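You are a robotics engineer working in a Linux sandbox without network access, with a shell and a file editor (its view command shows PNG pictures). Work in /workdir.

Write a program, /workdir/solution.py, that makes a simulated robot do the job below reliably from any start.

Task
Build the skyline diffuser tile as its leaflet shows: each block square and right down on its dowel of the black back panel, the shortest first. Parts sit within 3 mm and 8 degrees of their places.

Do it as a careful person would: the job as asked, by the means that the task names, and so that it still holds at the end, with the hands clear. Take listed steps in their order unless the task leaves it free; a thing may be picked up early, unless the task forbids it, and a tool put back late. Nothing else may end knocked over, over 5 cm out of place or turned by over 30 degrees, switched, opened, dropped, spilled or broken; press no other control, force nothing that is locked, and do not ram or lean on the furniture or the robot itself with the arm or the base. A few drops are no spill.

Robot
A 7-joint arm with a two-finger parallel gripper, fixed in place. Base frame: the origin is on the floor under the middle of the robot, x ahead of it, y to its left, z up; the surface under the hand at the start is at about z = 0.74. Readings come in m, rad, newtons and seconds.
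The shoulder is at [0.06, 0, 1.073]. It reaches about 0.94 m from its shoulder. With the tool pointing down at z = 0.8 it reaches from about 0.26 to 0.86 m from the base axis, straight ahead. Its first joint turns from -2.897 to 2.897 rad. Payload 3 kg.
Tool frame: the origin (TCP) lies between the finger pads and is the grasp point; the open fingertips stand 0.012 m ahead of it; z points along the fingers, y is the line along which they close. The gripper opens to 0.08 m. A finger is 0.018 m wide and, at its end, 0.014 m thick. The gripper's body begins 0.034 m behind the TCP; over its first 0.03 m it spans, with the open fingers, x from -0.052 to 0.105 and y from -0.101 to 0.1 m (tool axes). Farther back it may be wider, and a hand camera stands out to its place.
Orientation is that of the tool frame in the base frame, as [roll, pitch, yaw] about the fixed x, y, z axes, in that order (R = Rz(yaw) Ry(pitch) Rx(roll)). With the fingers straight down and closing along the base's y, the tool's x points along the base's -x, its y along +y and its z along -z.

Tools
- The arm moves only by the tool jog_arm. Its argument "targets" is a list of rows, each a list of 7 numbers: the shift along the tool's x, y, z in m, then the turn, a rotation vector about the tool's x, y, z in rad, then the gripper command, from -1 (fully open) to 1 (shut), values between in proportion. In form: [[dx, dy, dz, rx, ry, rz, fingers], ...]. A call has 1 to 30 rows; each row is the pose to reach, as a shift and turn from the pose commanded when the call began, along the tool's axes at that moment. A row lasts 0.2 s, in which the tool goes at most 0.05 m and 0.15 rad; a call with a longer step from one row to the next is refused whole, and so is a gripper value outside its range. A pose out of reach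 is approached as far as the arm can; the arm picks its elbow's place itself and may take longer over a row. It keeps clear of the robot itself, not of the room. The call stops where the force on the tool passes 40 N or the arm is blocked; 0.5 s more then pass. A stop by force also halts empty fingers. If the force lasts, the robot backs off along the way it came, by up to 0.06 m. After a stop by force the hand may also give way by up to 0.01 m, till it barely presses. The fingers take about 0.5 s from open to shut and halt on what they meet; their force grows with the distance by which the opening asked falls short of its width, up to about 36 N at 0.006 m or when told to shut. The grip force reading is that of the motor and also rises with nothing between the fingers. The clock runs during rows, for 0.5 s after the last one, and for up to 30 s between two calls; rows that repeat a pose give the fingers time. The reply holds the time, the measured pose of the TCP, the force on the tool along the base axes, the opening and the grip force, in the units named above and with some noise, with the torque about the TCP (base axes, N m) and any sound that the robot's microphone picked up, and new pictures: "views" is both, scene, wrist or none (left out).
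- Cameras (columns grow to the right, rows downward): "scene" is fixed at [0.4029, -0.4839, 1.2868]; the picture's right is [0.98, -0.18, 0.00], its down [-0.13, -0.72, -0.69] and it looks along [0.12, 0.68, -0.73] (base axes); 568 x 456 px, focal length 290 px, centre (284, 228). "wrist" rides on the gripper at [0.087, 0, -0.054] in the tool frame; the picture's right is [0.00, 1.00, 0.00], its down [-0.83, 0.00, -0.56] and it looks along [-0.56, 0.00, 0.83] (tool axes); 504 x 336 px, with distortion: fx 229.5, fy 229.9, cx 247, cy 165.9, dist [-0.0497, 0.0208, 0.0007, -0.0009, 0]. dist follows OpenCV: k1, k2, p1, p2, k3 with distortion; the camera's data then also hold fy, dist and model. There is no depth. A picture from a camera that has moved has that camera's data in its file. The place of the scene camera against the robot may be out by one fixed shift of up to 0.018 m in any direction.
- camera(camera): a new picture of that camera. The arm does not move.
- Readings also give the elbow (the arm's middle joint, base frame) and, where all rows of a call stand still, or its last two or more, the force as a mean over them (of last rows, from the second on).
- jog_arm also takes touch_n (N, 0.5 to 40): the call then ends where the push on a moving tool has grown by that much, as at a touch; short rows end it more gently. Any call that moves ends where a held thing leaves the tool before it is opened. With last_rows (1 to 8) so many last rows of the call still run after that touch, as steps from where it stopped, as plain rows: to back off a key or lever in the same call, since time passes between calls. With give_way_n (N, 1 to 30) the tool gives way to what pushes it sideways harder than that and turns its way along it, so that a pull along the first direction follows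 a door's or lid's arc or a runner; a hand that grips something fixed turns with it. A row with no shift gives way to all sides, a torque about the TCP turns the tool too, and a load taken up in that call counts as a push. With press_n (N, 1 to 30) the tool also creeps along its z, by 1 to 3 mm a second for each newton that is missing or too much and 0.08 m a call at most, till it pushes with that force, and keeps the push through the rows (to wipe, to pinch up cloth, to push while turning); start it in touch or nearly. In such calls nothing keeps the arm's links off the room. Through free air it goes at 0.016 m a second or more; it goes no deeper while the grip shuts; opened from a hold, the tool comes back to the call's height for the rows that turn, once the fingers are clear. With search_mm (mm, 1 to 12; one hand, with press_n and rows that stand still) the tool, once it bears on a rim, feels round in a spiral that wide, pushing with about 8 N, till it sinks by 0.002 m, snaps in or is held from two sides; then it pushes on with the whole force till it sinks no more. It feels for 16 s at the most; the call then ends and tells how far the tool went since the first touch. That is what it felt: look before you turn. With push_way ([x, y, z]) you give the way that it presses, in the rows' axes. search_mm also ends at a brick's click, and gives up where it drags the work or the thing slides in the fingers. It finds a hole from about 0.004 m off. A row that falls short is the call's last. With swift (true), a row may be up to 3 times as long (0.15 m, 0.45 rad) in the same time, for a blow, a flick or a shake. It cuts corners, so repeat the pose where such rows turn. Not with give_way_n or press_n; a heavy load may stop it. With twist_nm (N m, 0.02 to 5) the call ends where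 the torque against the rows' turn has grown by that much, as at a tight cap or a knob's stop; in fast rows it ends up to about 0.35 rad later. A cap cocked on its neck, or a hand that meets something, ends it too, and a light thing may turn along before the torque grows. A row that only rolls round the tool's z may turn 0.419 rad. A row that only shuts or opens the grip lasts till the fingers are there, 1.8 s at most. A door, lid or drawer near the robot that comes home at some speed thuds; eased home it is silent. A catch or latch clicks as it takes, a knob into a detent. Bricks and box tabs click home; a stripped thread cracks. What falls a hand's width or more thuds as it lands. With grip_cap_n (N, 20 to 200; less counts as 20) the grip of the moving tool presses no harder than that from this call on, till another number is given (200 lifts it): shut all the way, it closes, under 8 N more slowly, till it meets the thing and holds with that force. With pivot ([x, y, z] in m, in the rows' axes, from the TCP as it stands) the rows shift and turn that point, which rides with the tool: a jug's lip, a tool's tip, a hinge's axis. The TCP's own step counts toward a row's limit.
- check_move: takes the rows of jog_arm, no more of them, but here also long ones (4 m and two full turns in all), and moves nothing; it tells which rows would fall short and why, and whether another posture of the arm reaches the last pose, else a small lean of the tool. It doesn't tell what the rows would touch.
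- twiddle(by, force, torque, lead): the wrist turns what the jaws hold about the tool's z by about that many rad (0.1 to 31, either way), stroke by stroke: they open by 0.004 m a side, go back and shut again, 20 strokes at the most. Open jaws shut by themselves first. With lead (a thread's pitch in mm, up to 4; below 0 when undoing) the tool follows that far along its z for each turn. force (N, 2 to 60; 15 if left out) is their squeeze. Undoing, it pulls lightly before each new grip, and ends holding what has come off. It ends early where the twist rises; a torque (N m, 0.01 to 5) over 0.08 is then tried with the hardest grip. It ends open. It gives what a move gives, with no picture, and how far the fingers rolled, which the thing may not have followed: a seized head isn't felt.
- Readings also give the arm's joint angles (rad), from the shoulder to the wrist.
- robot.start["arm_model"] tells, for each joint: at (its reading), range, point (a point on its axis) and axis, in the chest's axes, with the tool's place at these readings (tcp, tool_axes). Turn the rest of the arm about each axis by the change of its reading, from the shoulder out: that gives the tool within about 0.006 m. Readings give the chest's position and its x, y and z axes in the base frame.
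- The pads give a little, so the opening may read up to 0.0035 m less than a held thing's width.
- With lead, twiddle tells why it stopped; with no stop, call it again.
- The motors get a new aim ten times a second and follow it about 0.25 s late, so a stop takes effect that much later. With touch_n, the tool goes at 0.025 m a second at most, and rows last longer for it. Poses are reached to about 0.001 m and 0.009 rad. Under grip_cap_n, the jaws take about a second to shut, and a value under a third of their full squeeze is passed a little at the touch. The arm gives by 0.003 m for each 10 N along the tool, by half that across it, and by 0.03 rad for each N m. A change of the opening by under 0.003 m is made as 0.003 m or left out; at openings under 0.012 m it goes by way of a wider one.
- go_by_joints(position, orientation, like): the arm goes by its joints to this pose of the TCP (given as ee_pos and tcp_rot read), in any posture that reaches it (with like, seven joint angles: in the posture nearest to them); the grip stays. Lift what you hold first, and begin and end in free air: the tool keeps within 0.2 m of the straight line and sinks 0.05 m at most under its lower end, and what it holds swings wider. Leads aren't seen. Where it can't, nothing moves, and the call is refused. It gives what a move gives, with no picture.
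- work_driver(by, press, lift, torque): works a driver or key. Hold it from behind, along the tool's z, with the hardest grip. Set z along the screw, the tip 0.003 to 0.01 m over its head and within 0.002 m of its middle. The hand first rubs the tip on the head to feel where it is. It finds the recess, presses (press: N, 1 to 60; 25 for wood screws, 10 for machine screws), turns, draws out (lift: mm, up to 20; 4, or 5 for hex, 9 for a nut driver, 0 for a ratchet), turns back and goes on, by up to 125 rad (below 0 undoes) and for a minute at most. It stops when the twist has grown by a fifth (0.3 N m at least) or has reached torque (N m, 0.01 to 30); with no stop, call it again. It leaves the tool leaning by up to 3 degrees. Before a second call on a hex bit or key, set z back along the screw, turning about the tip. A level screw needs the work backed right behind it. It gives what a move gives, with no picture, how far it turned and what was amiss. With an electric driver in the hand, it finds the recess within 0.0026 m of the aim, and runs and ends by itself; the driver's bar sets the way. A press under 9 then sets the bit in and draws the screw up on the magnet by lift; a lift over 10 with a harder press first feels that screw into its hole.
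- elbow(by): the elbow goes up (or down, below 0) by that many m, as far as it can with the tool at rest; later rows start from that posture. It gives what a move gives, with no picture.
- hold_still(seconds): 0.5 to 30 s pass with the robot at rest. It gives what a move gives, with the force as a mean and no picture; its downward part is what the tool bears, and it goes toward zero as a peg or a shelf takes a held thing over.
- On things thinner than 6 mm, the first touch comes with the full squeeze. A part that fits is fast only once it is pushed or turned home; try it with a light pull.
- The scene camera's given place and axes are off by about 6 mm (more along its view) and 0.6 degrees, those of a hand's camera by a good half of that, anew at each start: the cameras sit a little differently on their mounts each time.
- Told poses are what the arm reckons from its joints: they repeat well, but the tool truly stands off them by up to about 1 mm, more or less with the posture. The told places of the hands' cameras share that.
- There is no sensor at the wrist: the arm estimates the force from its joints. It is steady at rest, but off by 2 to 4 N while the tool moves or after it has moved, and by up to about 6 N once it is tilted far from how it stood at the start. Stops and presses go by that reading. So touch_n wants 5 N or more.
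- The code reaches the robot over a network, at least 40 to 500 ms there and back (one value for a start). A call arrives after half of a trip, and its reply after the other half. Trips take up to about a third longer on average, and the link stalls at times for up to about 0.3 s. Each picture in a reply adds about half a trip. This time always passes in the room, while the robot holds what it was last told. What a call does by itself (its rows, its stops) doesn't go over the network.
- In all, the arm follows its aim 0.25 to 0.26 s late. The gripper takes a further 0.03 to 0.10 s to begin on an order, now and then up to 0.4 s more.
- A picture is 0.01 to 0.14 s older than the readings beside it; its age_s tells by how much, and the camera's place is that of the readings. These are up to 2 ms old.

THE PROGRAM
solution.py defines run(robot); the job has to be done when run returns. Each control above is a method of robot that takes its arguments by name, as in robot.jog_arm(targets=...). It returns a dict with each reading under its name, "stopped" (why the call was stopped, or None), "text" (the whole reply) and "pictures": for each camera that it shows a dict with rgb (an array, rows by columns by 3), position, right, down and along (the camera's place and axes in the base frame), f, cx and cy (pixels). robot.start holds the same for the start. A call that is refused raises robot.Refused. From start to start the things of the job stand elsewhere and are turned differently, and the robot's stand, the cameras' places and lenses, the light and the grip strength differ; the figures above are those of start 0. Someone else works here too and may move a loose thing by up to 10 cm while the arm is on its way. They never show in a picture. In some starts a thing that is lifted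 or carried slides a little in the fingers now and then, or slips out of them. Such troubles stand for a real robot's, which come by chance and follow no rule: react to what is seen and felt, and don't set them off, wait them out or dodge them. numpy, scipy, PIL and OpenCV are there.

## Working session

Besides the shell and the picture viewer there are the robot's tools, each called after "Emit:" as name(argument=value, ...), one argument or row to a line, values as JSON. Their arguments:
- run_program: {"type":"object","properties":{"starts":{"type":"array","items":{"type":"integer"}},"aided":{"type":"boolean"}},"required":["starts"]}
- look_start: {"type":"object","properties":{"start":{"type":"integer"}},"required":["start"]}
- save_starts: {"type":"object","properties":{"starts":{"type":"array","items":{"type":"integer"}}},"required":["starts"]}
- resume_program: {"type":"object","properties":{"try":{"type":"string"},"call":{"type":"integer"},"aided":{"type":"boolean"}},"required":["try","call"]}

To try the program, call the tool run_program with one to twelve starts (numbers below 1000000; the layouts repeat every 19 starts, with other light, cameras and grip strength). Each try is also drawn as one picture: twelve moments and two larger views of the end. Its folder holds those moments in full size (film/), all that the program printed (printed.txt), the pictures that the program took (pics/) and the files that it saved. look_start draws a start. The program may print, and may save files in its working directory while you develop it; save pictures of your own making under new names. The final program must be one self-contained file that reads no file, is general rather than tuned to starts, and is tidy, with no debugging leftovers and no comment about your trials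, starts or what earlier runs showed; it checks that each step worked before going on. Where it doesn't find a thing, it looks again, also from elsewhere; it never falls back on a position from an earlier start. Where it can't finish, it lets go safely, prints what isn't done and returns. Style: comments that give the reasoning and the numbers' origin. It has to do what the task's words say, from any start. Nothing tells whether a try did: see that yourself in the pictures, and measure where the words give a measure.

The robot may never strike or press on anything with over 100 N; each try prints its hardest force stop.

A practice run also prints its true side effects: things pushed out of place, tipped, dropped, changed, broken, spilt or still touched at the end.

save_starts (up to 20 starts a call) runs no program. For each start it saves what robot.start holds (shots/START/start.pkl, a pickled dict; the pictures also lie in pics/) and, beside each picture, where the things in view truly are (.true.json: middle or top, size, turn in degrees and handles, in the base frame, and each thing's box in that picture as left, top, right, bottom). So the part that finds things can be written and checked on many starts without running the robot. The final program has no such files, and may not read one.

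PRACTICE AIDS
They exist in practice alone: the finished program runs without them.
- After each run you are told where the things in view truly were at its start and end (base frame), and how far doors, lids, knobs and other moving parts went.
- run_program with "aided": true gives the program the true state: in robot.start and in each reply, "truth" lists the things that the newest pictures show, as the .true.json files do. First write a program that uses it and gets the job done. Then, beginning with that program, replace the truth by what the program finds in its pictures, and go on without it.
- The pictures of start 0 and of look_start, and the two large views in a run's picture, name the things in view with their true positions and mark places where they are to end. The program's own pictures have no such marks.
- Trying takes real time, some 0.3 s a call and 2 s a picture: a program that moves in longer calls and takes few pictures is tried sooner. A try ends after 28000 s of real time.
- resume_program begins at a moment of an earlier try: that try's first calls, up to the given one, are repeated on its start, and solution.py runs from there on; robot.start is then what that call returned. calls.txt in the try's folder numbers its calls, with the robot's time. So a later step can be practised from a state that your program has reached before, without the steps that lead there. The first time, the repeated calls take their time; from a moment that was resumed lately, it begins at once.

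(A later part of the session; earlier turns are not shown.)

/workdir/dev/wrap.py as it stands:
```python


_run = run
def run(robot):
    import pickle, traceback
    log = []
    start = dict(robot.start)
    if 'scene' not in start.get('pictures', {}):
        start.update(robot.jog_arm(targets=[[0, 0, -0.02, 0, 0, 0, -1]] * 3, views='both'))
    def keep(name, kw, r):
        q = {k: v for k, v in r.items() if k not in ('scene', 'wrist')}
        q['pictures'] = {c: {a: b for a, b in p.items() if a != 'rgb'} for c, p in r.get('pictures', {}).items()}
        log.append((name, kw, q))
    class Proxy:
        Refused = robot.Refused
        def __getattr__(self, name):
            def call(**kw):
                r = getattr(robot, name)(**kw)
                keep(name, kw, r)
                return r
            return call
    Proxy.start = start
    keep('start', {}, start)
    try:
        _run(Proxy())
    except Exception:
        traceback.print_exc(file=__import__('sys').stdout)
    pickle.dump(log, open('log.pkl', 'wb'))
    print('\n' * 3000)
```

View /workdir/runs/028_start4006/film.png

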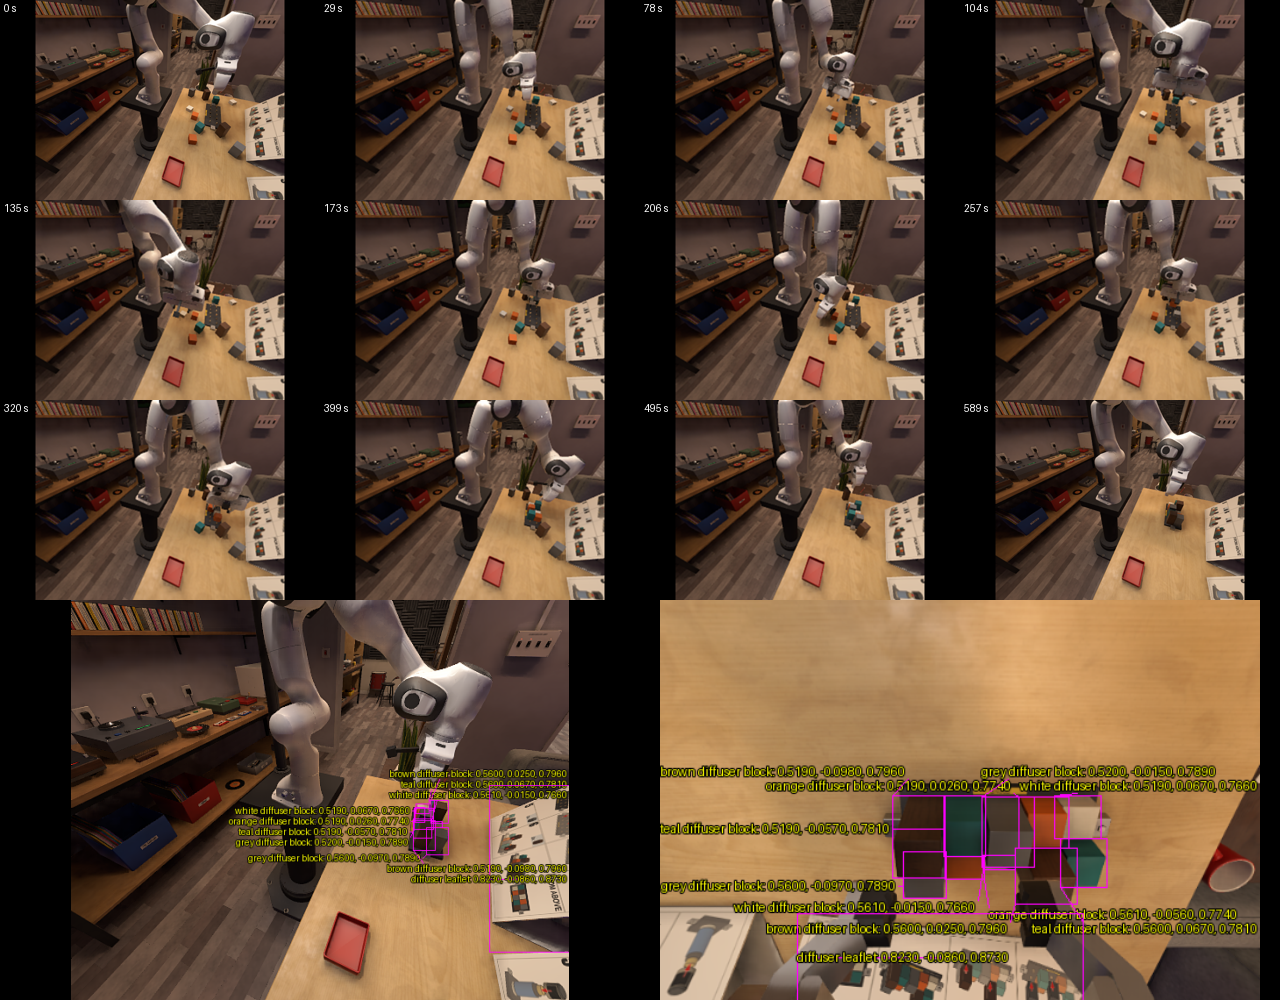

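View /workdir/runs/028_start4007/film.png

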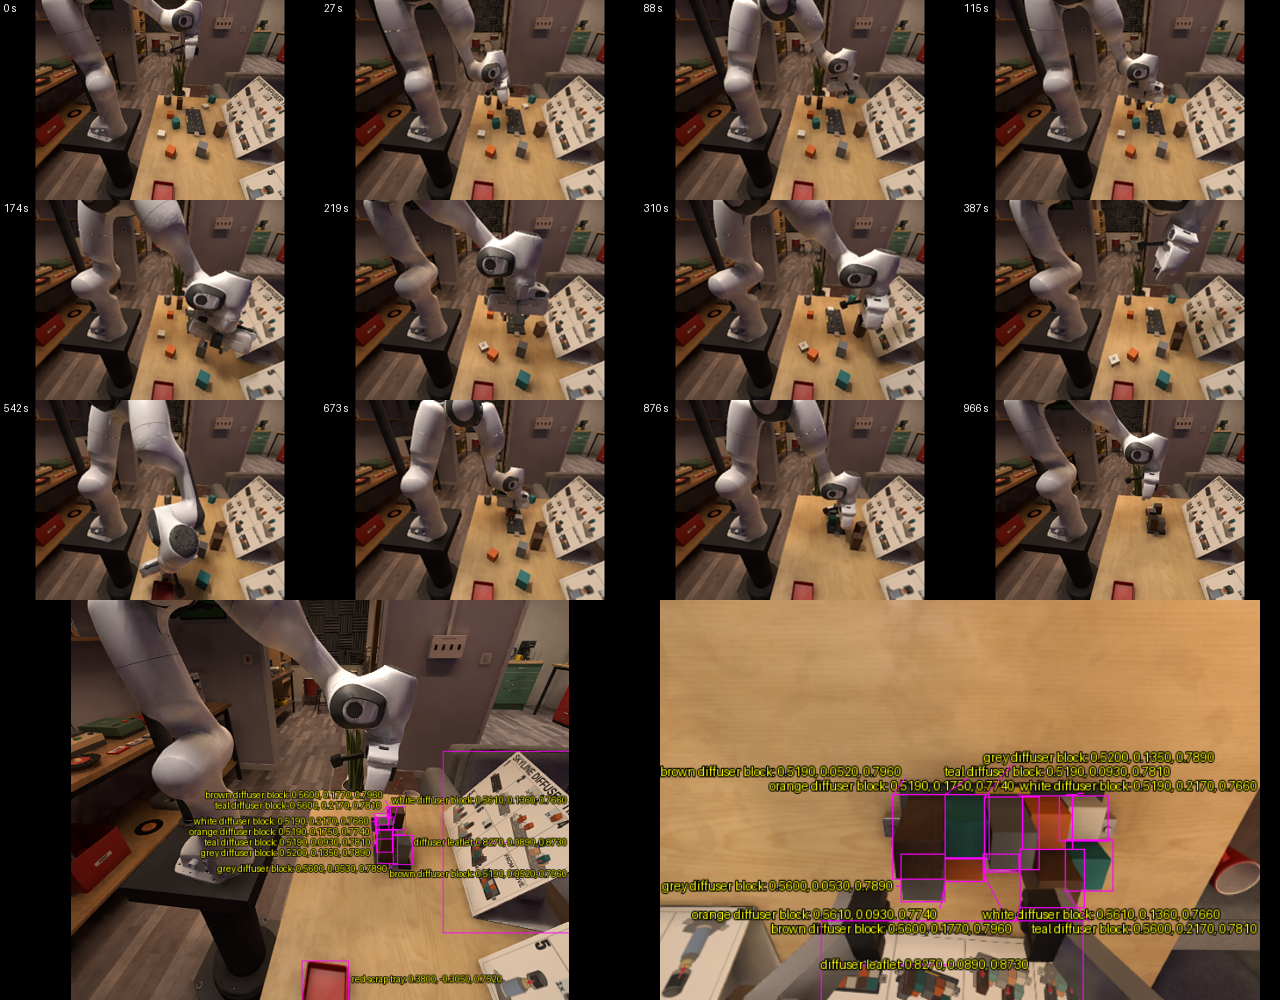

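```bash
cd /workdir; sed -n 1,700p solution.py
```

```text
"""Builds the skyline diffuser tile.

The program finds the back panel, calibrates the hand camera on it and reads the colour plan
from the leaflet. Then it takes the blocks, shortest first. Each is looked at before the grip,
measured in the hand over its dowel, lowered by feel past its neighbours, pressed down and
checked in a picture. A block that has been moved or dropped is searched for again, and stood
up if it has fallen over.

Lengths are in m, angles in rad, forces in N. Poses are 4 x 4 matrices in the base frame.
"""
import itertools
from contextlib import suppress
from dataclasses import dataclass
from functools import cached_property
from typing import Callable

import cv2
import numpy as np
from scipy.ndimage import gaussian_filter1d, maximum_filter, uniform_filter
from scipy.optimize import linear_sum_assignment
from scipy.spatial.transform import Rotation

# --- The kit: the measured sizes and colours of its parts. Where they stand is found by camera. ---
SIDE = 0.040                    # every block is 40 mm square
HEIGHTS = {"white": 0.028, "orange": 0.043, "teal": 0.058, "grey": 0.073, "brown": 0.088}
PANEL = np.array([0.101, 0.224, 0.012])     # front to back, left to right, thickness
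LABEL = np.array([0.008, 0.060])            # the yellow FRONT label, at the front edge
CLAMP = np.array([0.026, 0.028, 0.026])     # holds each end of the panel; bolt head included
PITCH = 0.041                   # between dowels, which leaves 1 mm between blocks
DOWEL = np.array([0.008, 0.008, 0.014])
SLOTS = list(itertools.product(range(2), range(5)))     # (row from the front, column from the left)
LEAFLET = np.array([0.10, 0.42, 0.297])     # the depth of its stand, and an A3 sheet
LEAFLET_LEAN = 0.45
DRAWING_SCALE = 0.335           # the drawing FROM ABOVE, against the real panel
DRAWING_HEIGHT = 0.063          # of its middle over the table
DRAWING_ASIDE = 0.151           # from its middle to the sheet's

# Colours as (brightness, red over green, blue over green), all logarithms and all relative to
# the wooden table, which cancels the light and the camera's colour cast.
# Shade is lit by the wood, and so is redder. Per colour: in full light, in shade darker by 1, the spread.
TONES = {
    "white": ((0.38, -0.15, 0.27), (-0.62, 0.03, 0.09), (0.35, 0.06, 0.08)),
    "orange": ((-0.24, 0.43, -0.29), (-1.24, 0.65, -0.79), (0.45, 0.12, 0.22)),
    "teal": ((-0.37, -0.83, 0.34), (-1.37, -0.79, 0.18), (0.50, 0.24, 0.16)),
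    "grey": ((-0.17, -0.18, 0.37), (-1.17, 0.01, 0.16), (0.35, 0.07, 0.10)),
    "brown": ((-0.65, 0.13, 0.09), (-1.65, 0.28, -0.23), (0.42, 0.07, 0.12)),
}
# The same for the printed colours, relative to the paper round them.
PRINTED = {"white": (-0.26, 0.01, -0.05), "orange": (-0.89, 0.63, -0.49), "teal": (-1.06, -0.57, 0.03),
           "grey": (-0.83, -0.01, 0.04), "brown": (-1.24, 0.24, -0.14)}
PRINT_SPREAD = np.array([0.15, 0.12, 0.15])

# --- The robot, from its description. ---
TABLE = 0.74                    # the work surface; checked against the pictures of the panel
SHOULDER = np.array([0.06, 0.0, 1.073])
FULLY_OPEN = 0.08
FINGERTIP = 0.012               # ahead of the TCP
CAMERA = np.array([0.087, 0.0, -0.054])     # in the tool frame
CAMERA_SLANT = 0.595            # between the camera's view and the fingers
UP = np.array([0.0, 0.0, 1.0])

# --- How the work is done. ---
OPENINGS = (0.068, 0.052)       # to take a block: 14 or 6 mm to spare on each side
RELEASE = 0.047                 # to let go of it between its neighbours
APPROACH = 0.09                 # above a grip: there the fingers clear the tallest block
TOUCH = 10                      # the force reading is off by up to 6 N while the arm moves
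SEATED = 0.0018                 # how far above the panel a block may measure; the task allows 3 mm
SQUARE = 0.045                  # how far it may be turned; by then a corner fills the 1 mm gap
SURE = 0.3                      # the least certainty for a block; a perfect match would give 1
CELL = 0.003                    # of the grid on which blocks are looked for; about 1.5 px from afar
PATIENCE = 40                   # steps without a new block on the panel; one fall can take five

# Places for the hand as (x, y, z, yaw, lean) in the frame of the panel, once that is found.
# From 0.38 m up, a picture takes in about 0.9 m by 0.6 m of the table.
OVERVIEW = ((-0.06, 0.11, 0.38, 0, 0.33), (-0.06, -0.18, 0.38, 0, 0.33))
OUTSKIRTS = ((-0.2, 0.05, 0.38, 0, 0.45), (-0.2, -0.3, 0.38, 0, 0.45), (0, -0.35, 0.38, 0, 0.1),
             (0, 0.1, 0.38, 0, 0.1))
# A leaflet is looked for behind the panel first, then to its sides.
READING_PLACES = ((0.06, -0.10, 0.24, 0, -0.1), (0.06, -0.2, 0.3, 0, -0.1), (0.06, 0.05, 0.3, 0, -0.2),
                  (0, 0, 0.3, 1.5, -0.4), (0, 0, 0.3, -1.5, -0.4))
# Two views of the tile, so that a low block hidden by a tall one in one shows in the other.
TILE_PLACES = ((-0.06, 0.05, 0.21, 0, 0.3), (-0.09, -0.05, 0.21, 0, 0.15))
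# Turning the hand shows the camera's sideways errors; tipping it shows the one along the fingers.
CALIBRATION_PLACES = ((0, 0.04, 0.14, -np.pi / 2, 0), (-0.07, 0, 0.14, 0, -0.3), (0, 0, 0.14, 0, 0.3),
                      (0, -0.04, 0.14, np.pi / 2, 0))


class Setback(Exception):
    """A step did not work out; the block is looked for again and taken afresh."""


class GiveUp(Exception):
    """The job cannot be finished."""


# ------------------------------------------------------------------------------ geometry

def pose(position=(0, 0, 0), axes=np.eye(3)):
    matrix = np.eye(4)
    matrix[:3, :3], matrix[:3, 3] = axes, position
    return matrix


def turn(vector):
    return Rotation.from_rotvec(vector).as_matrix()


def turn_vector(axes):
    return Rotation.from_matrix(axes).as_rotvec()


def apply(matrix, points):
    return np.asarray(points) @ matrix[:3, :3].T + matrix[:3, 3]


def shifted(matrix, shift):
    return pose(matrix[:3, 3] + shift, matrix[:3, :3])


def nudged(matrix, change):
    """The pose shifted by change[:3] and turned about its origin by change[3:], in base axes."""
    return pose(matrix[:3, 3] + change[:3], turn(change[3:6]) @ matrix[:3, :3])


def difference(start, end):
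    """The change for which nudged(start, change) is end."""
    return np.r_[end[:3, 3] - start[:3, 3], turn_vector(end[:3, :3] @ start[:3, :3].T)]


def unit(vectors):
    return vectors / (np.linalg.norm(vectors, axis=-1, keepdims=True) + 1e-12)


def wrap(angle, period=2 * np.pi):
    return (angle + period / 2) % period - period / 2


def heading(vector):
    return np.arctan2(vector[..., 1], vector[..., 0])


def lattice(*axes):
    """All combinations of the given values, one to a row."""
    return np.stack(np.meshgrid(*axes, indexing="ij"), -1).reshape(-1, len(axes))


def compass(count, span=2 * np.pi):
    """Level unit vectors, evenly spread over the span."""
    return turn(np.outer(np.arange(count) * span / count, UP))[:, :, 0]


def pointing_down(yaw, lean=0.0):
    """Tool axes: fingers down, the camera looking towards yaw, tipped further down by lean."""
    return turn(yaw * UP) @ turn([0, np.pi + lean, 0])


QUARTER_TURNS = [pose(axes=turn(k * np.pi / 2 * UP)) for k in range(4)]


class Box:
    """A cuboid with its pose at its middle. A block's z axis runs from its hole to its top."""

    def __init__(self, at, size, colour=None):
        self.at, self.size, self.colour = at, np.asarray(size, float), colour

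    @property
    def centre(self):
        return self.at[:3, 3]

    @property
    def axes(self):
        return self.at[:3, :3]

    @property
    def corners(self):
        return apply(self.at, lattice(*[(-0.5, 0.5)] * 3) * self.size)

    @property
    def top(self):
        return self.corners[:, 2].max()

    @property
    def tilt(self):
        return np.arccos(np.clip(self.axes[2, 2], -1, 1))

    def moved_to(self, at):
        return Box(at, self.size, self.colour)

    def distance(self, points):
        """From each point to the surface; below zero inside."""
        excess = np.abs((points - self.centre) @ self.axes) - self.size / 2
        return np.linalg.norm(np.maximum(excess, 0), axis=-1) + np.minimum(excess.max(-1), 0)


def block_at(colour, at):
    return Box(at, (SIDE, SIDE, HEIGHTS[colour]), colour)


def clearances(poses, parts, obstacles):
    """For each pose of the parts and each obstacle, the gap between them; below 0 if they meet.

    Two boxes are apart if their shadows on some axis are. Their six own axes and the nine
    directions across one edge of each are all that need to be tried.
    """
    at = poses[:, None] @ np.array([part.at for part in parts])
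    half = np.array([part.size for part in parts]) / 2
    gaps = np.zeros((len(poses), len(obstacles)))
    for k, box in enumerate(obstacles):
        gap = box.distance(at[..., :3, 3]) - np.linalg.norm(half, axis=1)
        near = np.nonzero(gap < 0.04)       # for the others this rough figure will do
        centres = (at[near][:, None, :3, 3] - box.centre) @ box.axes
        axes = box.axes.T @ at[near][:, :3, :3]
        own = np.swapaxes(axes, 1, 2)
        across = unit(np.cross(own[:, :, None], np.eye(3)) + 1e-8)      # for parallel edges any direction will do
        tried = np.concatenate([np.broadcast_to(np.eye(3), own.shape), own, across.reshape(-1, 9, 3)], axis=1)
        gap[near] = (abs(np.sum(tried * centres, -1)) - abs(tried) @ box.size / 2
                     - np.sum(abs(tried @ axes) * half[near[1], None], -1)).max(-1)
        gaps[:, k] = gap.min(1)
    return gaps


class Panel:
    """The back panel: origin in the middle of its top, x to the back, y to the left."""

    def __init__(self, at):
        self.at = at
        self.yaw = heading(at[:, 0])
        self.top = at[2, 3]

    def point(self, x, y, z=0.0):
        return apply(self.at, [x, y, z])

    def foot(self, slot):
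        return self.point((slot[0] - 0.5) * PITCH, (2 - slot[1]) * PITCH)

    def box(self, centre, size):
        return Box(pose(centre, self.at[:3, :3]), size)

    @property
    def board(self):
        return self.box(self.point(0, 0, -PANEL[2] / 2), PANEL)

    @property
    def table(self):
        return self.box(self.point(0, 0, -PANEL[2] - 0.5), (4, 4, 1))

    @property
    def clamps(self):
        # A clamp stands on the table and overlaps the panel's end by 5 mm.
        y = PANEL[1] / 2 - 0.005 + CLAMP[1] / 2
        return [self.box(self.point(0, side * y, CLAMP[2] / 2 - PANEL[2]), CLAMP) for side in (-1, 1)]

    def dowel(self, slot):
        return self.box(self.foot(slot) + UP * DOWEL[2] / 2, DOWEL)

    def seated(self, slot, colour):
        return block_at(colour, pose(self.foot(slot) + UP * HEIGHTS[colour] / 2, self.at[:3, :3]))


def finger_points(opening, side):
    """Points on a finger in the tool frame: 18 mm wide, 14 mm thick at its end, thicker above."""
    sections = ((FINGERTIP, 0.009, 0.014), (-0.008, 0.0095, 0.019), (-0.034, 0.0105, 0.027))
    return np.array([[x * half_width, side * (opening / 2 + y * thickness), z]
                     for z, half_width, thickness in sections for x in (-1, 0, 1) for y in (0, 0.5, 1)])


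# ------------------------------------------------------------------------------ pictures

def tool_pose(reply):
    return pose(reply["ee_pos"], Rotation.from_euler("xyz", reply["tcp_rot"]).as_matrix())


def sample(image, pixels):
    """The image's values at an array of (column, row) positions; 0 outside it."""
    flat = np.clip(pixels, -9, 9999).reshape(-1, 2).astype(np.float32)
    count = len(flat)
    # remap wants its positions laid out as a picture, with sides of under 32767.
    sheet = np.pad(flat, ((0, 256 - count % 256), (0, 0))).reshape(-1, 256, 2)
    values = cv2.remap(image, sheet, None, cv2.INTER_LINEAR)
    return values.reshape(-1, *image.shape[2:])[:count].reshape(pixels.shape[:-1] + image.shape[2:])


def tones(rgb, reference):
    """Brightness and hue relative to a reference colour; the offset tames the grain in shadows."""
    red, green, blue = np.moveaxis(np.log((rgb + 4) / (reference + 4)), -1, 0)
    return np.stack([(red + green + blue) / 3, red - green, blue - green], -1).astype(np.float32)


def likeness(tone, colour, upward):
    """1 for the very colour, a half at two spreads from it, then falling fast.

    upward: 0 for a side, which is about 0.7 darker than in full light; 1 for a top, with 0.15.
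    A top gets little light from the wood, so its hue changes with the shade less than half as much.
    """
    lit, shaded, spread = np.array(TONES[colour], np.float32)
    shade = lit[0] - tone[..., 0]
    misfit = tone - lit - (shade * (1 - 0.6 * upward))[..., None] * (shaded - lit)
    misfit[..., 0] = shade - 0.7 + 0.55 * upward
    return 1 / (1 + (np.sum((misfit / spread) ** 2, -1) / 4) ** 2)


def table_colour(rgb):
    """The colour of the table, in a picture that shows much of it, whatever the colour of the light."""
    pixels = cv2.GaussianBlur(rgb, (0, 0), 0.9).reshape(-1, 3) + 1
    redness, yellow = np.log(pixels[:, 0] / pixels[:, 1]), np.maximum(pixels[:, 1] - pixels[:, 2], 0)
    # Light wood is the largest yellow area. In redness it varies by 0.04; paper lies 0.13 below it.
    counts, edges = np.histogram(redness, np.arange(-1, 1, 0.01), weights=yellow ** 2)
    yellow *= abs(redness - edges[np.argmax(gaussian_filter1d(counts, 4))]) < 0.08
    return np.median(pixels[yellow >= 0.4 * np.percentile(yellow, 97.5)], axis=0)       # without dark woods


class View:
    """A picture and its camera.

    mount: the hand camera's correction, in its own axes. reference: the table's colour, once that is known.
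    """

    def __init__(self, reply, camera="wrist", mount=np.eye(4), reference=None):
        picture = reply["pictures"][camera]
        self.rgb = picture["rgb"].astype(np.float32)
        self.reference = table_colour(self.rgb) if reference is None else reference
        self.focal = np.array([picture["f"], picture.get("fy", picture["f"])])
        self.middle = np.array([picture["cx"], picture["cy"]])
        self.lens = picture.get("dist", np.zeros(5))
        axes = np.array([picture["right"], picture["down"], picture["along"]]).T
        self.told = pose(picture["position"], Rotation.from_matrix(axes).as_matrix())
        self.mount = mount
        self.tool = tool_pose(reply)
        self.fingers = [apply(self.tool, finger_points(reply["width"], side))
                        for side in (-1, 1) if camera == "wrist"]

    @property
    def at(self):
        return self.told @ self.mount

    @property
    def eye(self):
        return self.at[:3, 3]

    def project(self, points):
        """Pixels of points. Points behind or far beside the camera land outside the picture."""
        local = (points - self.eye) @ self.at[:3, :3]
        flat = local[..., :2] / np.maximum(local[..., 2:], 1e-4)
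        # The lens formula folds back far outside the picture, whose corners lie at about 1.4.
        flat = flat * np.minimum(1, 3 / (np.linalg.norm(flat, axis=-1, keepdims=True) + 1e-9))
< truncated lines 346-439 >
...     line = pixels[:, None] + steps[:, None] * across[:, None]
        along = across[:, None, ::-1] * (1, -1)
        profile = np.mean([sample(self.rgb, line + k * along) for k in range(-2, 3)], axis=0)
        slope = 4 * gaussian_filter1d(profile, 3, axis=1, order=1)
        # The edge is placed on the plain values, where blur is even-handed, and rated as contrast.
        slope = np.linalg.norm(slope, axis=-1) / np.sqrt(3) if rise is None else np.sum(slope * rise[1][:, None], -1)
        # The strongest edge wins, the nearer of two alike; a parabola through its peak places it.
        rows = np.arange(len(points))
        peak = 8 + np.argmax(slope[:, 8:-8] * (1 - 0.3 * (steps[8:-8] / reach) ** 2), axis=1)
        for _ in range(2):
            peak += np.argmax([slope[rows, peak + k] for k in (-1, 0, 1)], axis=0) - 1
        before, at, after = (slope[rows, peak + k] for k in (-1, 0, 1))
        offset = steps[peak] + 0.25 * np.clip((before - after) / (2 * (before - 2 * at + after) - 1e-9), -1, 1)
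        strength = at / (profile[rows, peak].mean(-1) + 20) * ((at >= before) & (at >= after))
        return offset, strength, lever


def robust_step(rows, offsets, weights, scale, pull, leeway):
    """The change of some parameters that best explains the edges' offsets.

    rows: px per unit of each parameter. Offsets beyond scale px count less and less (Cauchy).
    pull: the change that leads back to what was believed before; leeway: how sure that was.
    """
    rows = rows * leeway
    step = np.zeros(len(leeway))
    for _ in range(8):
        weight = weights / (1 + ((offsets - rows @ step) / scale) ** 2) / scale ** 2
        step = np.linalg.solve(rows.T * weight @ rows + np.eye(len(leeway)),
                               rows.T * weight @ offsets + pull / leeway)
    return step * leeway


def rigid_rows(points, lever, origin):
    """How the edges move in the picture when their body shifts, or turns about origin."""
    return np.c_[lever, np.cross(points - origin, lever)]


# ------------------------------------------------------------------------------ the panel

def spot_panel(view, near, radius, cell):
    """Candidates (score, x, y, yaw): a dark, colourless rectangle with bare wood on all sides.

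    The picture is laid out flat at the panel's height, in cells of the given size, once for
    each direction of the panel. Front and back are not told apart yet.
    """
    light, red, blue = np.moveaxis(view.tone, -1, 0)
    dark = ((light < -0.4) & (blue > 0.15) & (abs(red + 0.12) < 0.2)).astype(np.float32)
    ticks = np.arange(-radius - 0.14, radius + 0.14, cell)      # 0.14: half the panel and its surround
    grid = lattice(ticks, ticks, [0.0]).reshape(len(ticks), len(ticks), 3)
    centre = np.array([near[0], near[1], TABLE + PANEL[2]])
    flat = sample(np.dstack([dark, view.wood]), view.project(grid + centre))
    depth, length = PANEL[:2]

    def mean_over(image, size, shift=(0, 0)):
        mean = cv2.blur(image, tuple(max(1, round(s / cell)) for s in size[::-1]))
        return np.roll(mean, [-round(s / cell) for s in shift], axis=(0, 1))

    found = []
    for yaw in np.arange(0, np.pi, 10 * cell):      # a step moves the panel's ends by one cell
        turned_grid = grid @ turn(yaw * UP).T
        turned = sample(flat, (turned_grid[..., 1::-1] - ticks[0]) / cell)
        score = mean_over(turned[..., 0], (depth, length)) ** 2
        for side in (-1, 1):    # strips of 16 mm; blocks and clamps may hide a part of each
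            score *= np.sqrt(mean_over(turned[..., 1], (0.016, length), (side * (depth / 2 + 0.01), 0))
                             * mean_over(turned[..., 1], (depth, 0.016), (0, side * (length / 2 + 0.01))) + 1e-4)
        best = np.unravel_index(np.argmax(score), score.shape)
        found.append((score[best], *(turned_grid[best] + centre)[:2], yaw))
    distinct = []
    for candidate in sorted(found, reverse=True):
        if candidate[0] > 0.02 and all(np.hypot(*np.subtract(candidate, other)[1:3]) > 0.1 for other in distinct):
            distinct.append(candidate)
    return distinct


def panel_edges(panel, eye):
    """Points on the panel's outline, label and dowels as seen from eye.

    Returns points, tangents, the side on which each edge is lighter or warmer, that colour,
    and 1 for the dowels' points.
    """
    eye = apply(np.linalg.inv(panel.at), eye)
    x, y = np.eye(3)[:2]
    light, warm = np.full(3, 1 / 3), np.array([1.0, 0.0, -1.0])
    half = PANEL / 2
    front = -half[0]
    marks = []
    for side in (-1, 1):
        # Where the eye sees a side of the board, the outline is that side's lower edge.
        z = -PANEL[2] * (side * eye[0] > half[0])
        marks += [((side * half[0], along, z), y, side * x, light, 0)
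                  for along in np.linspace(-0.95, 0.95, 30) * half[1]
                  if side > 0 or z < 0 or abs(along) > LABEL[1] / 2 + 0.005]
        z = -PANEL[2] * (side * eye[1] > half[1])
        marks += [((along, side * half[1], z), x, side * y, light, 0)
                  for along in np.linspace(-0.9, 0.9, 18) * half[0]]
        marks += [((front + LABEL[0] / 2, side * LABEL[1] / 2, 0), x, -side * y, light, 0)]
    marks += [((front + LABEL[0], along, 0), y, -x, light, 0) for along in np.linspace(-0.45, 0.45, 10) * LABEL[1]]
    for slot in SLOTS:
        foot = apply(np.linalg.inv(panel.at), panel.foot(slot))
        away = unit((foot - eye) * (1, 1, 0))
        aside = np.cross(UP, away)
        marks += [(foot + side * aside * DOWEL[0] / 2 + UP * z, away, -side * aside, warm, 1)
                  for side in (-1, 1) for z in (0.003, 0.008)]
    points, tangents, lighter, colours, on_dowel = (np.array(column, float) for column in zip(*marks))
    axes = panel.at[:3, :3]
    return apply(panel.at, points), tangents @ axes.T, lighter @ axes.T, colours, on_dowel


def fit_panel(views, panel, leeway, mount_leeway, reaches):
    """Fits the bare panel's pose, and with it the camera's mount, to its edges in the views.

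    The panel stands still while the hand turns and tips over it, so whatever makes it seem to
    move is the mount's error. The views get the new mount. Returns the panel and the share of
    the expected edge points that were found within a pixel.
    """
    believed, first_mount = panel.at, views[0].mount
    # The last two parameters: by how many px glare widens light areas and the dowels.
    leeway = np.r_[leeway, mount_leeway, 0.3, 0.6] + 1e-9
    glare = np.zeros(2)
    for reach in reaches:
        rows, offsets, weights = [], [], []
        for view in views:
            points, tangents, lighter, colours, on_dowel = panel_edges(panel, view.eye)
            offset, strength, lever = view.find_edges(points, tangents, reach, (lighter, colours))
            shown = sample(view.clear(panel.clamps), view.project(points)) > 0.99
            camera = -rigid_rows(points, lever, view.eye) @ np.kron(np.eye(2), view.at[:3, :3])
            kind = np.c_[1 - on_dowel, on_dowel]
            rows.append(np.c_[rigid_rows(points, lever, panel.at[:3, 3]), camera, kind][shown])
            offsets.append((offset - kind @ glare)[shown])
            weights.append(((strength > 0.05) * (1 - 0.7 * on_dowel))[shown])   # dowels are shaded unevenly
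        rows, offsets, weights = (np.concatenate(part) for part in (rows, offsets, weights))
        pull = np.r_[difference(panel.at, believed), difference(views[0].mount, first_mount), -glare]
        step = robust_step(rows, offsets, weights, reach / 4, pull, leeway)
        panel, glare = Panel(nudged(panel.at, step[:6])), glare + step[12:]
        mount = views[0].mount @ pose(step[6:9], turn(step[9:12]))
        for view in views:
            view.mount = mount
    found = (weights > 0) & (abs(offsets - rows @ step) < 1)
    return panel, found.sum() / max(len(found), 20)


def recognise_panel(view, near):
    """The panel in a view from above, its front told by the yellow label; None if not there."""
    spots = spot_panel(view, near, 0.12, 0.002)
    if not spots:
        return None
    _, x, y, yaw = spots[0]
    leeway = [0.01, 0.01, 0.005, 0, 0, 0.05]        # it lies level
    rough = Panel(pose((x, y, TABLE + PANEL[2]), turn(yaw * UP)))
    panel, _ = fit_panel([view], rough, leeway, np.zeros(6), (5, 3, 2))
    label = lattice([(LABEL[0] - PANEL[0]) / 2], np.linspace(-0.4, 0.4, 9) * LABEL[1], [0])
    front, back = (sample(view.tone, view.project(apply(panel.at, side * label)))[:, 2].mean() for side in (1, -1))
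    if back < front:        # yellow has the least blue
        panel = Panel(panel.at @ QUARTER_TURNS[2])
    panel, share = fit_panel([view], panel, leeway, np.zeros(6), (3, 2))
    return panel if share > 0.5 and abs(front - back) > 0.25 else None


# ------------------------------------------------------------------------------ the leaflet

def drawing_points(drawings, marks):
    """Where marks (x, y in the panel's frame) are printed, for drawings given as (x, y, z, yaw)."""
    back, left = np.transpose(marks) * DRAWING_SCALE
    depth = back * np.sin(LEAFLET_LEAN)
    cos, sin = np.cos(drawings[:, 3:]), np.sin(drawings[:, 3:])
    offsets = np.broadcast_arrays(depth * cos - left * sin, depth * sin + left * cos, back * np.cos(LEAFLET_LEAN))
    return drawings[:, None, :3] + np.stack(offsets, -1)


def drawing_guesses(view, print_tone, height):
    """(x, y, z, yaw) for each blot of ink that has about the size of the FROM ABOVE drawing."""
    ink = (print_tone[..., 0] < -0.5).astype(np.uint8)
    for outline in cv2.findContours(ink, cv2.RETR_LIST, cv2.CHAIN_APPROX_SIMPLE)[0]:
        if cv2.contourArea(outline) > 200:
            middle, sides, angle = cv2.minAreaRect(outline)
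            angle = np.radians(angle + 90 * (sides[1] > sides[0]))
            ends = view.on_level(middle + np.outer((-0.5, 0.5), (np.cos(angle), np.sin(angle))) * max(sides), height)
            length = np.linalg.norm(ends[1] - ends[0]) / DRAWING_SCALE
            if 0.85 < length / PANEL[1] < 1.35 and 1.7 < max(sides) / min(sides) < 4:   # clamps may be included
                back = np.cross(ends[1] - ends[0], UP)
                yield np.r_[ends.mean(0), heading(back * np.sign(back @ (ends[0] - view.eye)))]


def read_leaflet(view, panel):
    """The plan {slot: colour} and the leaflet as an obstacle; None if the view does not show them."""
    # Closing the picture over the print, which is under 35 px across, leaves the bare paper with
    # the shadows that lie on it.
    smooth = cv2.GaussianBlur(view.rgb, (0, 0), 0.7)
    paper = cv2.blur(cv2.morphologyEx(smooth, cv2.MORPH_CLOSE, np.ones((35, 35))), (15, 15))
    print_tone = tones(smooth, paper)
    within = lattice((-0.2, 0, 0.2), (-0.2, 0, 0.2)) * PITCH
    cells = np.concatenate([within + np.array([row - 0.5, 2 - column]) * PITCH for row, column in SLOTS])
    rim = np.r_[lattice((-1, 1), (-0.8, -0.5, 0.5, 0.8)), lattice((-0.7, 0.7), (-1, 1))]
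    colours = list(HEIGHTS) * 2
    inks = np.array([PRINTED[colour] for colour in colours])
    for guess in drawing_guesses(view, print_tone, panel.top - PANEL[2] + DRAWING_HEIGHT):
        ticks = np.arange(-8, 9) * 0.0007       # in steps of about a pixel
        drawings = guess + lattice(ticks, ticks, [0], np.arange(-4, 5) * 0.025)

        def printed(marks):
            return sample(print_tone, view.project(drawing_points(drawings, marks)))

        # The drawing lies where it is dark just inside the panel's rim and light just outside.
        fit = (printed(rim * (PANEL[:2] / 2 + 0.008)) - printed(rim * (PANEL[:2] / 2 - 0.005)))[..., 0].mean(1)
        drawings = drawings[[np.argmax(fit)]]
        seen = printed(cells).reshape(len(SLOTS), -1, 3).mean(1)
        misfit = np.linalg.norm((seen[:, None] - inks) / PRINT_SPREAD, axis=-1)
        _, choice = linear_sum_assignment(misfit ** 2)      # the kit has two blocks of each colour
        front, back = printed([[side * (PANEL[0] - LABEL[0]) / 2, 0] for side in (-1, 1)])[0]
        # Every square has to be within three spreads of its ink, and the yellow label at the front.
        if misfit[np.arange(len(SLOTS)), choice].max() < 3 and front[2] < back[2]:
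            return {slot: colours[k] for slot, k in zip(SLOTS, choice)}, leaflet_box(view, drawings[0])
    return None


def leaflet_box(view, drawing):
    """The leaflet and the space behind it. Its long foot tells its yaw better than the drawing does."""
    def face(yaw):
        at = pose(drawing[:3], turn(yaw * UP) @ turn([0, LEAFLET_LEAN, 0]))
        return at @ pose((0, DRAWING_ASIDE, -DRAWING_HEIGHT / np.cos(LEAFLET_LEAN)))

    def foot_shows(yaw):
        foot = apply(face(yaw), lattice([0], np.linspace(-0.5, 0.5, 30) * LEAFLET[1], [0]))
        before, behind = (sample(view.tone, view.project(foot + side * turn(yaw * UP)[:, 0]))[:, 2]
                          for side in (-0.005, 0.005))
        return np.clip(behind - before, 0, 0.15).mean()     # paper is bluer than wood

    yaw = max(drawing[3] + np.linspace(-0.1, 0.1, 21), key=foot_shows)
    return Box(face(yaw) @ pose(LEAFLET * (0.5, 0, 0.5)), LEAFLET)


def other_leaflets(view, panel, known):
    """Obstacles for other large sheets behind the panel, taken to stand like the kit's leaflet."""
    paper = (likeness(view.tone, "white", 0.7) > 0.6) & (view.wood < view.clear(known))
    paper = cv2.morphologyEx(paper.astype(np.uint8), cv2.MORPH_OPEN, np.ones((5, 5)))
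    count, parts = cv2.connectedComponents(cv2.morphologyEx(paper, cv2.MORPH_CLOSE, np.ones((9, 9))))
    found = []
    for part in range(1, count):
        pixels = np.argwhere(parts == part)[:, ::-1].astype(float)
        x, y, _ = apply(np.linalg.inv(panel.at), view.on_level(pixels, panel.top - PANEL[2])).T
        foot = y[x < x.min() + 0.02]
        if len(pixels) > 4000 and np.ptp(foot) > 0.08 and x.min() > 0:      # far larger than a white block
            side = np.sign(foot.mean())     # the sheet runs on from its nearer corner, out of the picture
            middle = side * ((side * foot).min() + LEAFLET[1] / 2)
            at = panel.at @ pose((x.min(), middle, -PANEL[2]), turn([0, LEAFLET_LEAN, 0]))
            found.append(Box(at @ pose(LEAFLET * (0.5, 0, 0.5)), LEAFLET))
    return found


# ------------------------------------------------------------------------------ the blocks

FACE_NORMALS = np.r_[np.eye(3), -np.eye(3)]
EDGE_FACES = np.array([pair for pair in itertools.combinations(range(6), 2) if pair[1] - pair[0] != 3])


def edge_points(size, count):
    """count points on each of a box's twelve edges, their tangents, and the two faces of each."""
    first, second = FACE_NORMALS[EDGE_FACES.T]
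    tangents = np.cross(first, second)
    points = (first + second)[:, None] + np.linspace(-0.75, 0.75, count)[:, None] * tangents[:, None]
    return points.reshape(-1, 3) * size / 2, np.repeat(tangents, count, 0), np.repeat(EDGE_FACES, count, 0)
```

```bash
cd /workdir/dev; cp ../solution.py /workdir/dev/solution_final_v8.py; cat build.sh final.sh; grep -n "#D" parts/*.py | head -60; grep -n "stopped" parts/*.py
```

```text
#!/bin/sh
cd /workdir/dev; cat parts/*.py "$@" wrap.py > ../solution.py; python3 -m py_compile ../solution.py
#!/bin/sh
cd /workdir/dev; cat parts/*.py | grep -v '#D$' | python3 -c "import sys; print(sys.stdin.read().rstrip())" > ../solution.py; python3 -m py_compile ../solution.py; rm -rf ../__pycache__
parts/50_blocks.py:105:    print("  held", (difference(believed.at, fitted.at) @ np.kron(np.eye(2), axes) * 1000).round(1), "share %.2f" % share)  #D
parts/50_blocks.py:115:        print("  slid?", (difference(believed.at, fitted.at) @ np.kron(np.eye(2), axes) * 1000).round(1).tolist(), "share %.2f" % share)  #D
parts/60_arm.py:124:        print("  unwound", np.round(self.reply["joint angles"], 1))  #D
parts/75_bench.py:163:        print("panel", self.panel.at[:3, 3].round(4), round(self.panel.yaw, 4), round(share, 2))  #D
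parts/75_bench.py:188:        print("plan", " ".join(self.plan.values()), "leaflets", len(self.leaflets), "blocks", len(self.loose))  #D
parts/75_bench.py:242:                print("  standing", block.colour, block.centre.round(3), round(sure, 2))  #D
parts/75_bench.py:243:            elif sure > 0.2 and free:  #D
parts/75_bench.py:244:                print("  rejected", block.colour, block.centre.round(3), round(sure, 2))  #D
parts/75_bench.py:261:        if shown > 0.7 and share < 0.65: print("  gone?", block.colour, block.centre.round(3), round(share, 2), round(shown, 2))  #D
parts/75_bench.py:282:        print("  seated", slot, (difference(seated.at, fitted.at) * 1000).round(1)[[0, 1, 2, 5]], "shown %.2f share %.2f" % (shown, share))  #D
parts/75_bench.py:341:        print("  examine", colour, spot.round(3), len(views))  #D
parts/75_bench.py:351:        print("    holes", lower, upper)  #D
parts/75_bench.py:354:        print("    found", colour, block.centre.round(4), block.axes[:, 2].round(2), round(sure, 2))  #D
parts/75_bench.py:371:        print("    rated", [round(float(s), 2) for _, s in rated])  #D
parts/75_bench.py:381:            print("    tumbled", round(max(s for _, s in rated[-10:]), 2))  #D
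parts/80_job.py:50:                print("press" if task.pressing else "move", move.block.colour, "cost %.1f lean %.0f %.0f twist %.0f %.0f" % (move.cost, np.degrees(np.arccos(min(1, -take[2, 2]))), np.degrees(np.arccos(min(1, -put[2, 2]))), np.degrees(twist(take)), np.degrees(twist(put))), move.grip[:3, 3].round(3), move.opening, [b.colour for b in move.in_way], _)  #D
parts/80_job.py:145:        print("  sight", (difference(block.at, fitted.at) * 1000).round(1)[[0, 1, 2, 5]], "share %.2f" % share)  #D
parts/80_job.py:170:        print("  width %.4f" % arm.reply["width"], arm.reply["grasp_force"])  #D
parts/80_job.py:242:            print("   pressed", force, round(height() * 1000, 1))  #D
parts/80_job.py:258:            print("   rest", ((apply(arm.tool @ bench.held.at, -UP * bench.held.size[2] / 2) - bench.panel.foot(slot)) * 1000).round(1), (difference(goal, arm.tool @ self.bench.held.at)[3:] * 1000).round(0))  #D
parts/80_job.py:297:                print("  put away", poses[k][:3, 3].round(3), poses[k][:3, 2].round(2), round(rated[k] + costs[k], 1))  #D
parts/60_arm.py:63:            self.aim = self.tool if self.reply["stopped"] or self.at_limit else part[-1]
parts/60_arm.py:69:            if self.reply["stopped"]:
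parts/60_arm.py:76:            raise Setback("a move was stopped: " + self.reply["stopped"])
```

```bash
cd /workdir; sed -n 1,140p runs/028_start4006/calls.txt | tr '\n' ';'; echo; ls runs/028_start4006/pics | head -100 | tr '\n' ' '
```

```text
1 1.9 s jog_arm;2 2.2 s check_move;3 4.8 s jog_arm;4 5.0 s camera;5 5.9 s check_move;6 8.4 s jog_arm;7 8.7 s camera;8 9.1 s check_move;9 12.7 s jog_arm;10 13.0 s camera;11 13.4 s check_move;12 16.4 s jog_arm;13 16.7 s camera;14 17.2 s check_move;15 22.0 s jog_arm;16 23.2 s jog_arm;17 23.5 s camera;18 23.9 s check_move;19 28.7 s jog_arm;20 30.5 s jog_arm;21 30.8 s camera;22 31.2 s check_move;23 34.3 s jog_arm;24 35.4 s elbow;25 35.6 s camera;26 36.1 s check_move;27 40.9 s jog_arm;28 42.6 s jog_arm;29 42.9 s camera;30 73.3 s check_move;31 74.9 s jog_arm;32 78.1 s jog_arm;33 78.4 s camera;34 80.0 s jog_arm;35 83.6 s jog_arm;36 83.9 s camera;37 86.5 s jog_arm;38 86.7 s check_move;39 91.1 s jog_arm;40 91.4 s camera;41 91.8 s check_move;42 95.4 s jog_arm;43 96.5 s elbow;44 96.7 s camera;45 99.3 s check_move;46 104.1 s jog_arm;47 108.5 s jog_arm;48 109.6 s elbow;49 109.9 s camera;50 110.3 s check_move;51 115.2 s jog_arm;52 117.2 s jog_arm;53 117.5 s camera;54 117.9 s check_move;55 122.7 s jog_arm;56 125.3 s jog_arm;57 125.6 s camera;58 126.1 s check_move;59 130.8 s jog_arm;60 135.4 s jog_arm;61 137.0 s elbow;62 137.3 s camera;63 142.8 s check_move;64 144.2 s jog_arm;65 149.0 s jog_arm;66 152.2 s jog_arm;67 152.5 s camera;68 154.1 s jog_arm;69 157.7 s jog_arm;70 157.9 s camera;71 159.4 s jog_arm;72 161.5 s jog_arm;73 161.8 s camera;74 163.5 s jog_arm;75 168.4 s jog_arm;76 172.6 s jog_arm;77 172.8 s camera;78 174.4 s jog_arm;79 175.8 s jog_arm;80 177.2 s jog_arm;81 179.2 s jog_arm;82 181.4 s jog_arm;83 183.3 s jog_arm;84 184.9 s jog_arm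;85 187.1 s jog_arm;86 187.4 s camera;87 188.0 s check_move;88 189.6 s jog_arm;89 194.4 s jog_arm;90 196.7 s jog_arm;91 196.9 s camera;92 198.6 s jog_arm;93 202.2 s jog_arm;94 202.5 s camera;95 204.1 s jog_arm;96 206.1 s jog_arm;97 206.4 s camera;98 208.2 s jog_arm;99 213.0 s jog_arm;100 214.6 s jog_arm;101 214.9 s camera;102 216.4 s jog_arm;103 217.8 s jog_arm;104 219.2 s jog_arm;105 221.2 s jog_arm;106 223.4 s jog_arm;107 225.6 s jog_arm;108 227.2 s jog_arm;109 229.3 s jog_arm;110 229.7 s camera;111 230.4 s check_move;112 232.0 s jog_arm;113 235.8 s jog_arm;114 236.1 s camera;115 237.7 s jog_arm;116 240.8 s jog_arm;117 241.0 s camera;118 242.7 s jog_arm;119 245.2 s jog_arm;120 245.4 s camera;121 247.2 s jog_arm;122 252.1 s jog_arm;123 256.9 s jog_arm;124 257.8 s jog_arm;125 258.1 s camera;126 259.8 s jog_arm;127 261.2 s jog_arm;128 262.6 s jog_arm;129 264.5 s jog_arm;130 266.9 s jog_arm;131 269.1 s jog_arm;132 271.0 s jog_arm;133 272.6 s jog_arm;134 274.7 s jog_arm;135 275.0 s camera;136 275.6 s check_move;137 277.0 s jog_arm;138 281.8 s jog_arm;139 283.0 s jog_arm;140 283.2 s camera;
000_scene.json 000_scene.png 000_wrist.json 000_wrist.png 004_wrist.json 004_wrist.png 008_wrist.json 008_wrist.png 012_wrist.json 012_wrist.png 015_wrist.json 015_wrist.png 020_wrist.json 020_wrist.png 025_wrist.json 025_wrist.png 030_wrist.json 030_wrist.png 035_wrist.json 035_wrist.png 040_wrist.json 040_wrist.png 045_wrist.json 045_wrist.png 050_wrist.json 050_wrist.png 055_wrist.json 055_wrist.png 061_wrist.json 061_wrist.png 067_wrist.json 067_wrist.png 072_wrist.json 072_wrist.png 078_wrist.json 078_wrist.png 085_wrist.json 085_wrist.png 088_wrist.json 088_wrist.png 092_wrist.json 092_wrist.png 097_wrist.json 097_wrist.png 107_wrist.json 107_wrist.png 113_wrist.json 113_wrist.png 116_wrist.json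 116_wrist.png 120_wrist.json 120_wrist.png 124_wrist.json 124_wrist.png 135_wrist.json 135_wrist.png 139_wrist.json 139_wrist.png 142_wrist.json 142_wrist.png 146_wrist.json 146_wrist.png 152_wrist.json 152_wrist.png 163_wrist.json 163_wrist.png 168_wrist.json 168_wrist.png 172_wrist.json 172_wrist.png 175_wrist.json 175_wrist.png 179_wrist.json 179_wrist.png 190_wrist.json 190_wrist.png 195_wrist.json 195_wrist.png 198_wrist.json 198_wrist.png 201_wrist.json 201_wrist.png 205_wrist.json 205_wrist.png 217_wrist.json 217_wrist.png 221_wrist.json 221_wrist.png 224_wrist.json 224_wrist.png 227_wrist.json 227_wrist.png 231_wrist.json 231_wrist.png 242_wrist.json 242_wrist.png 248_wrist.json 248_wrist.png 251_wrist.json 251_wrist.png 
```

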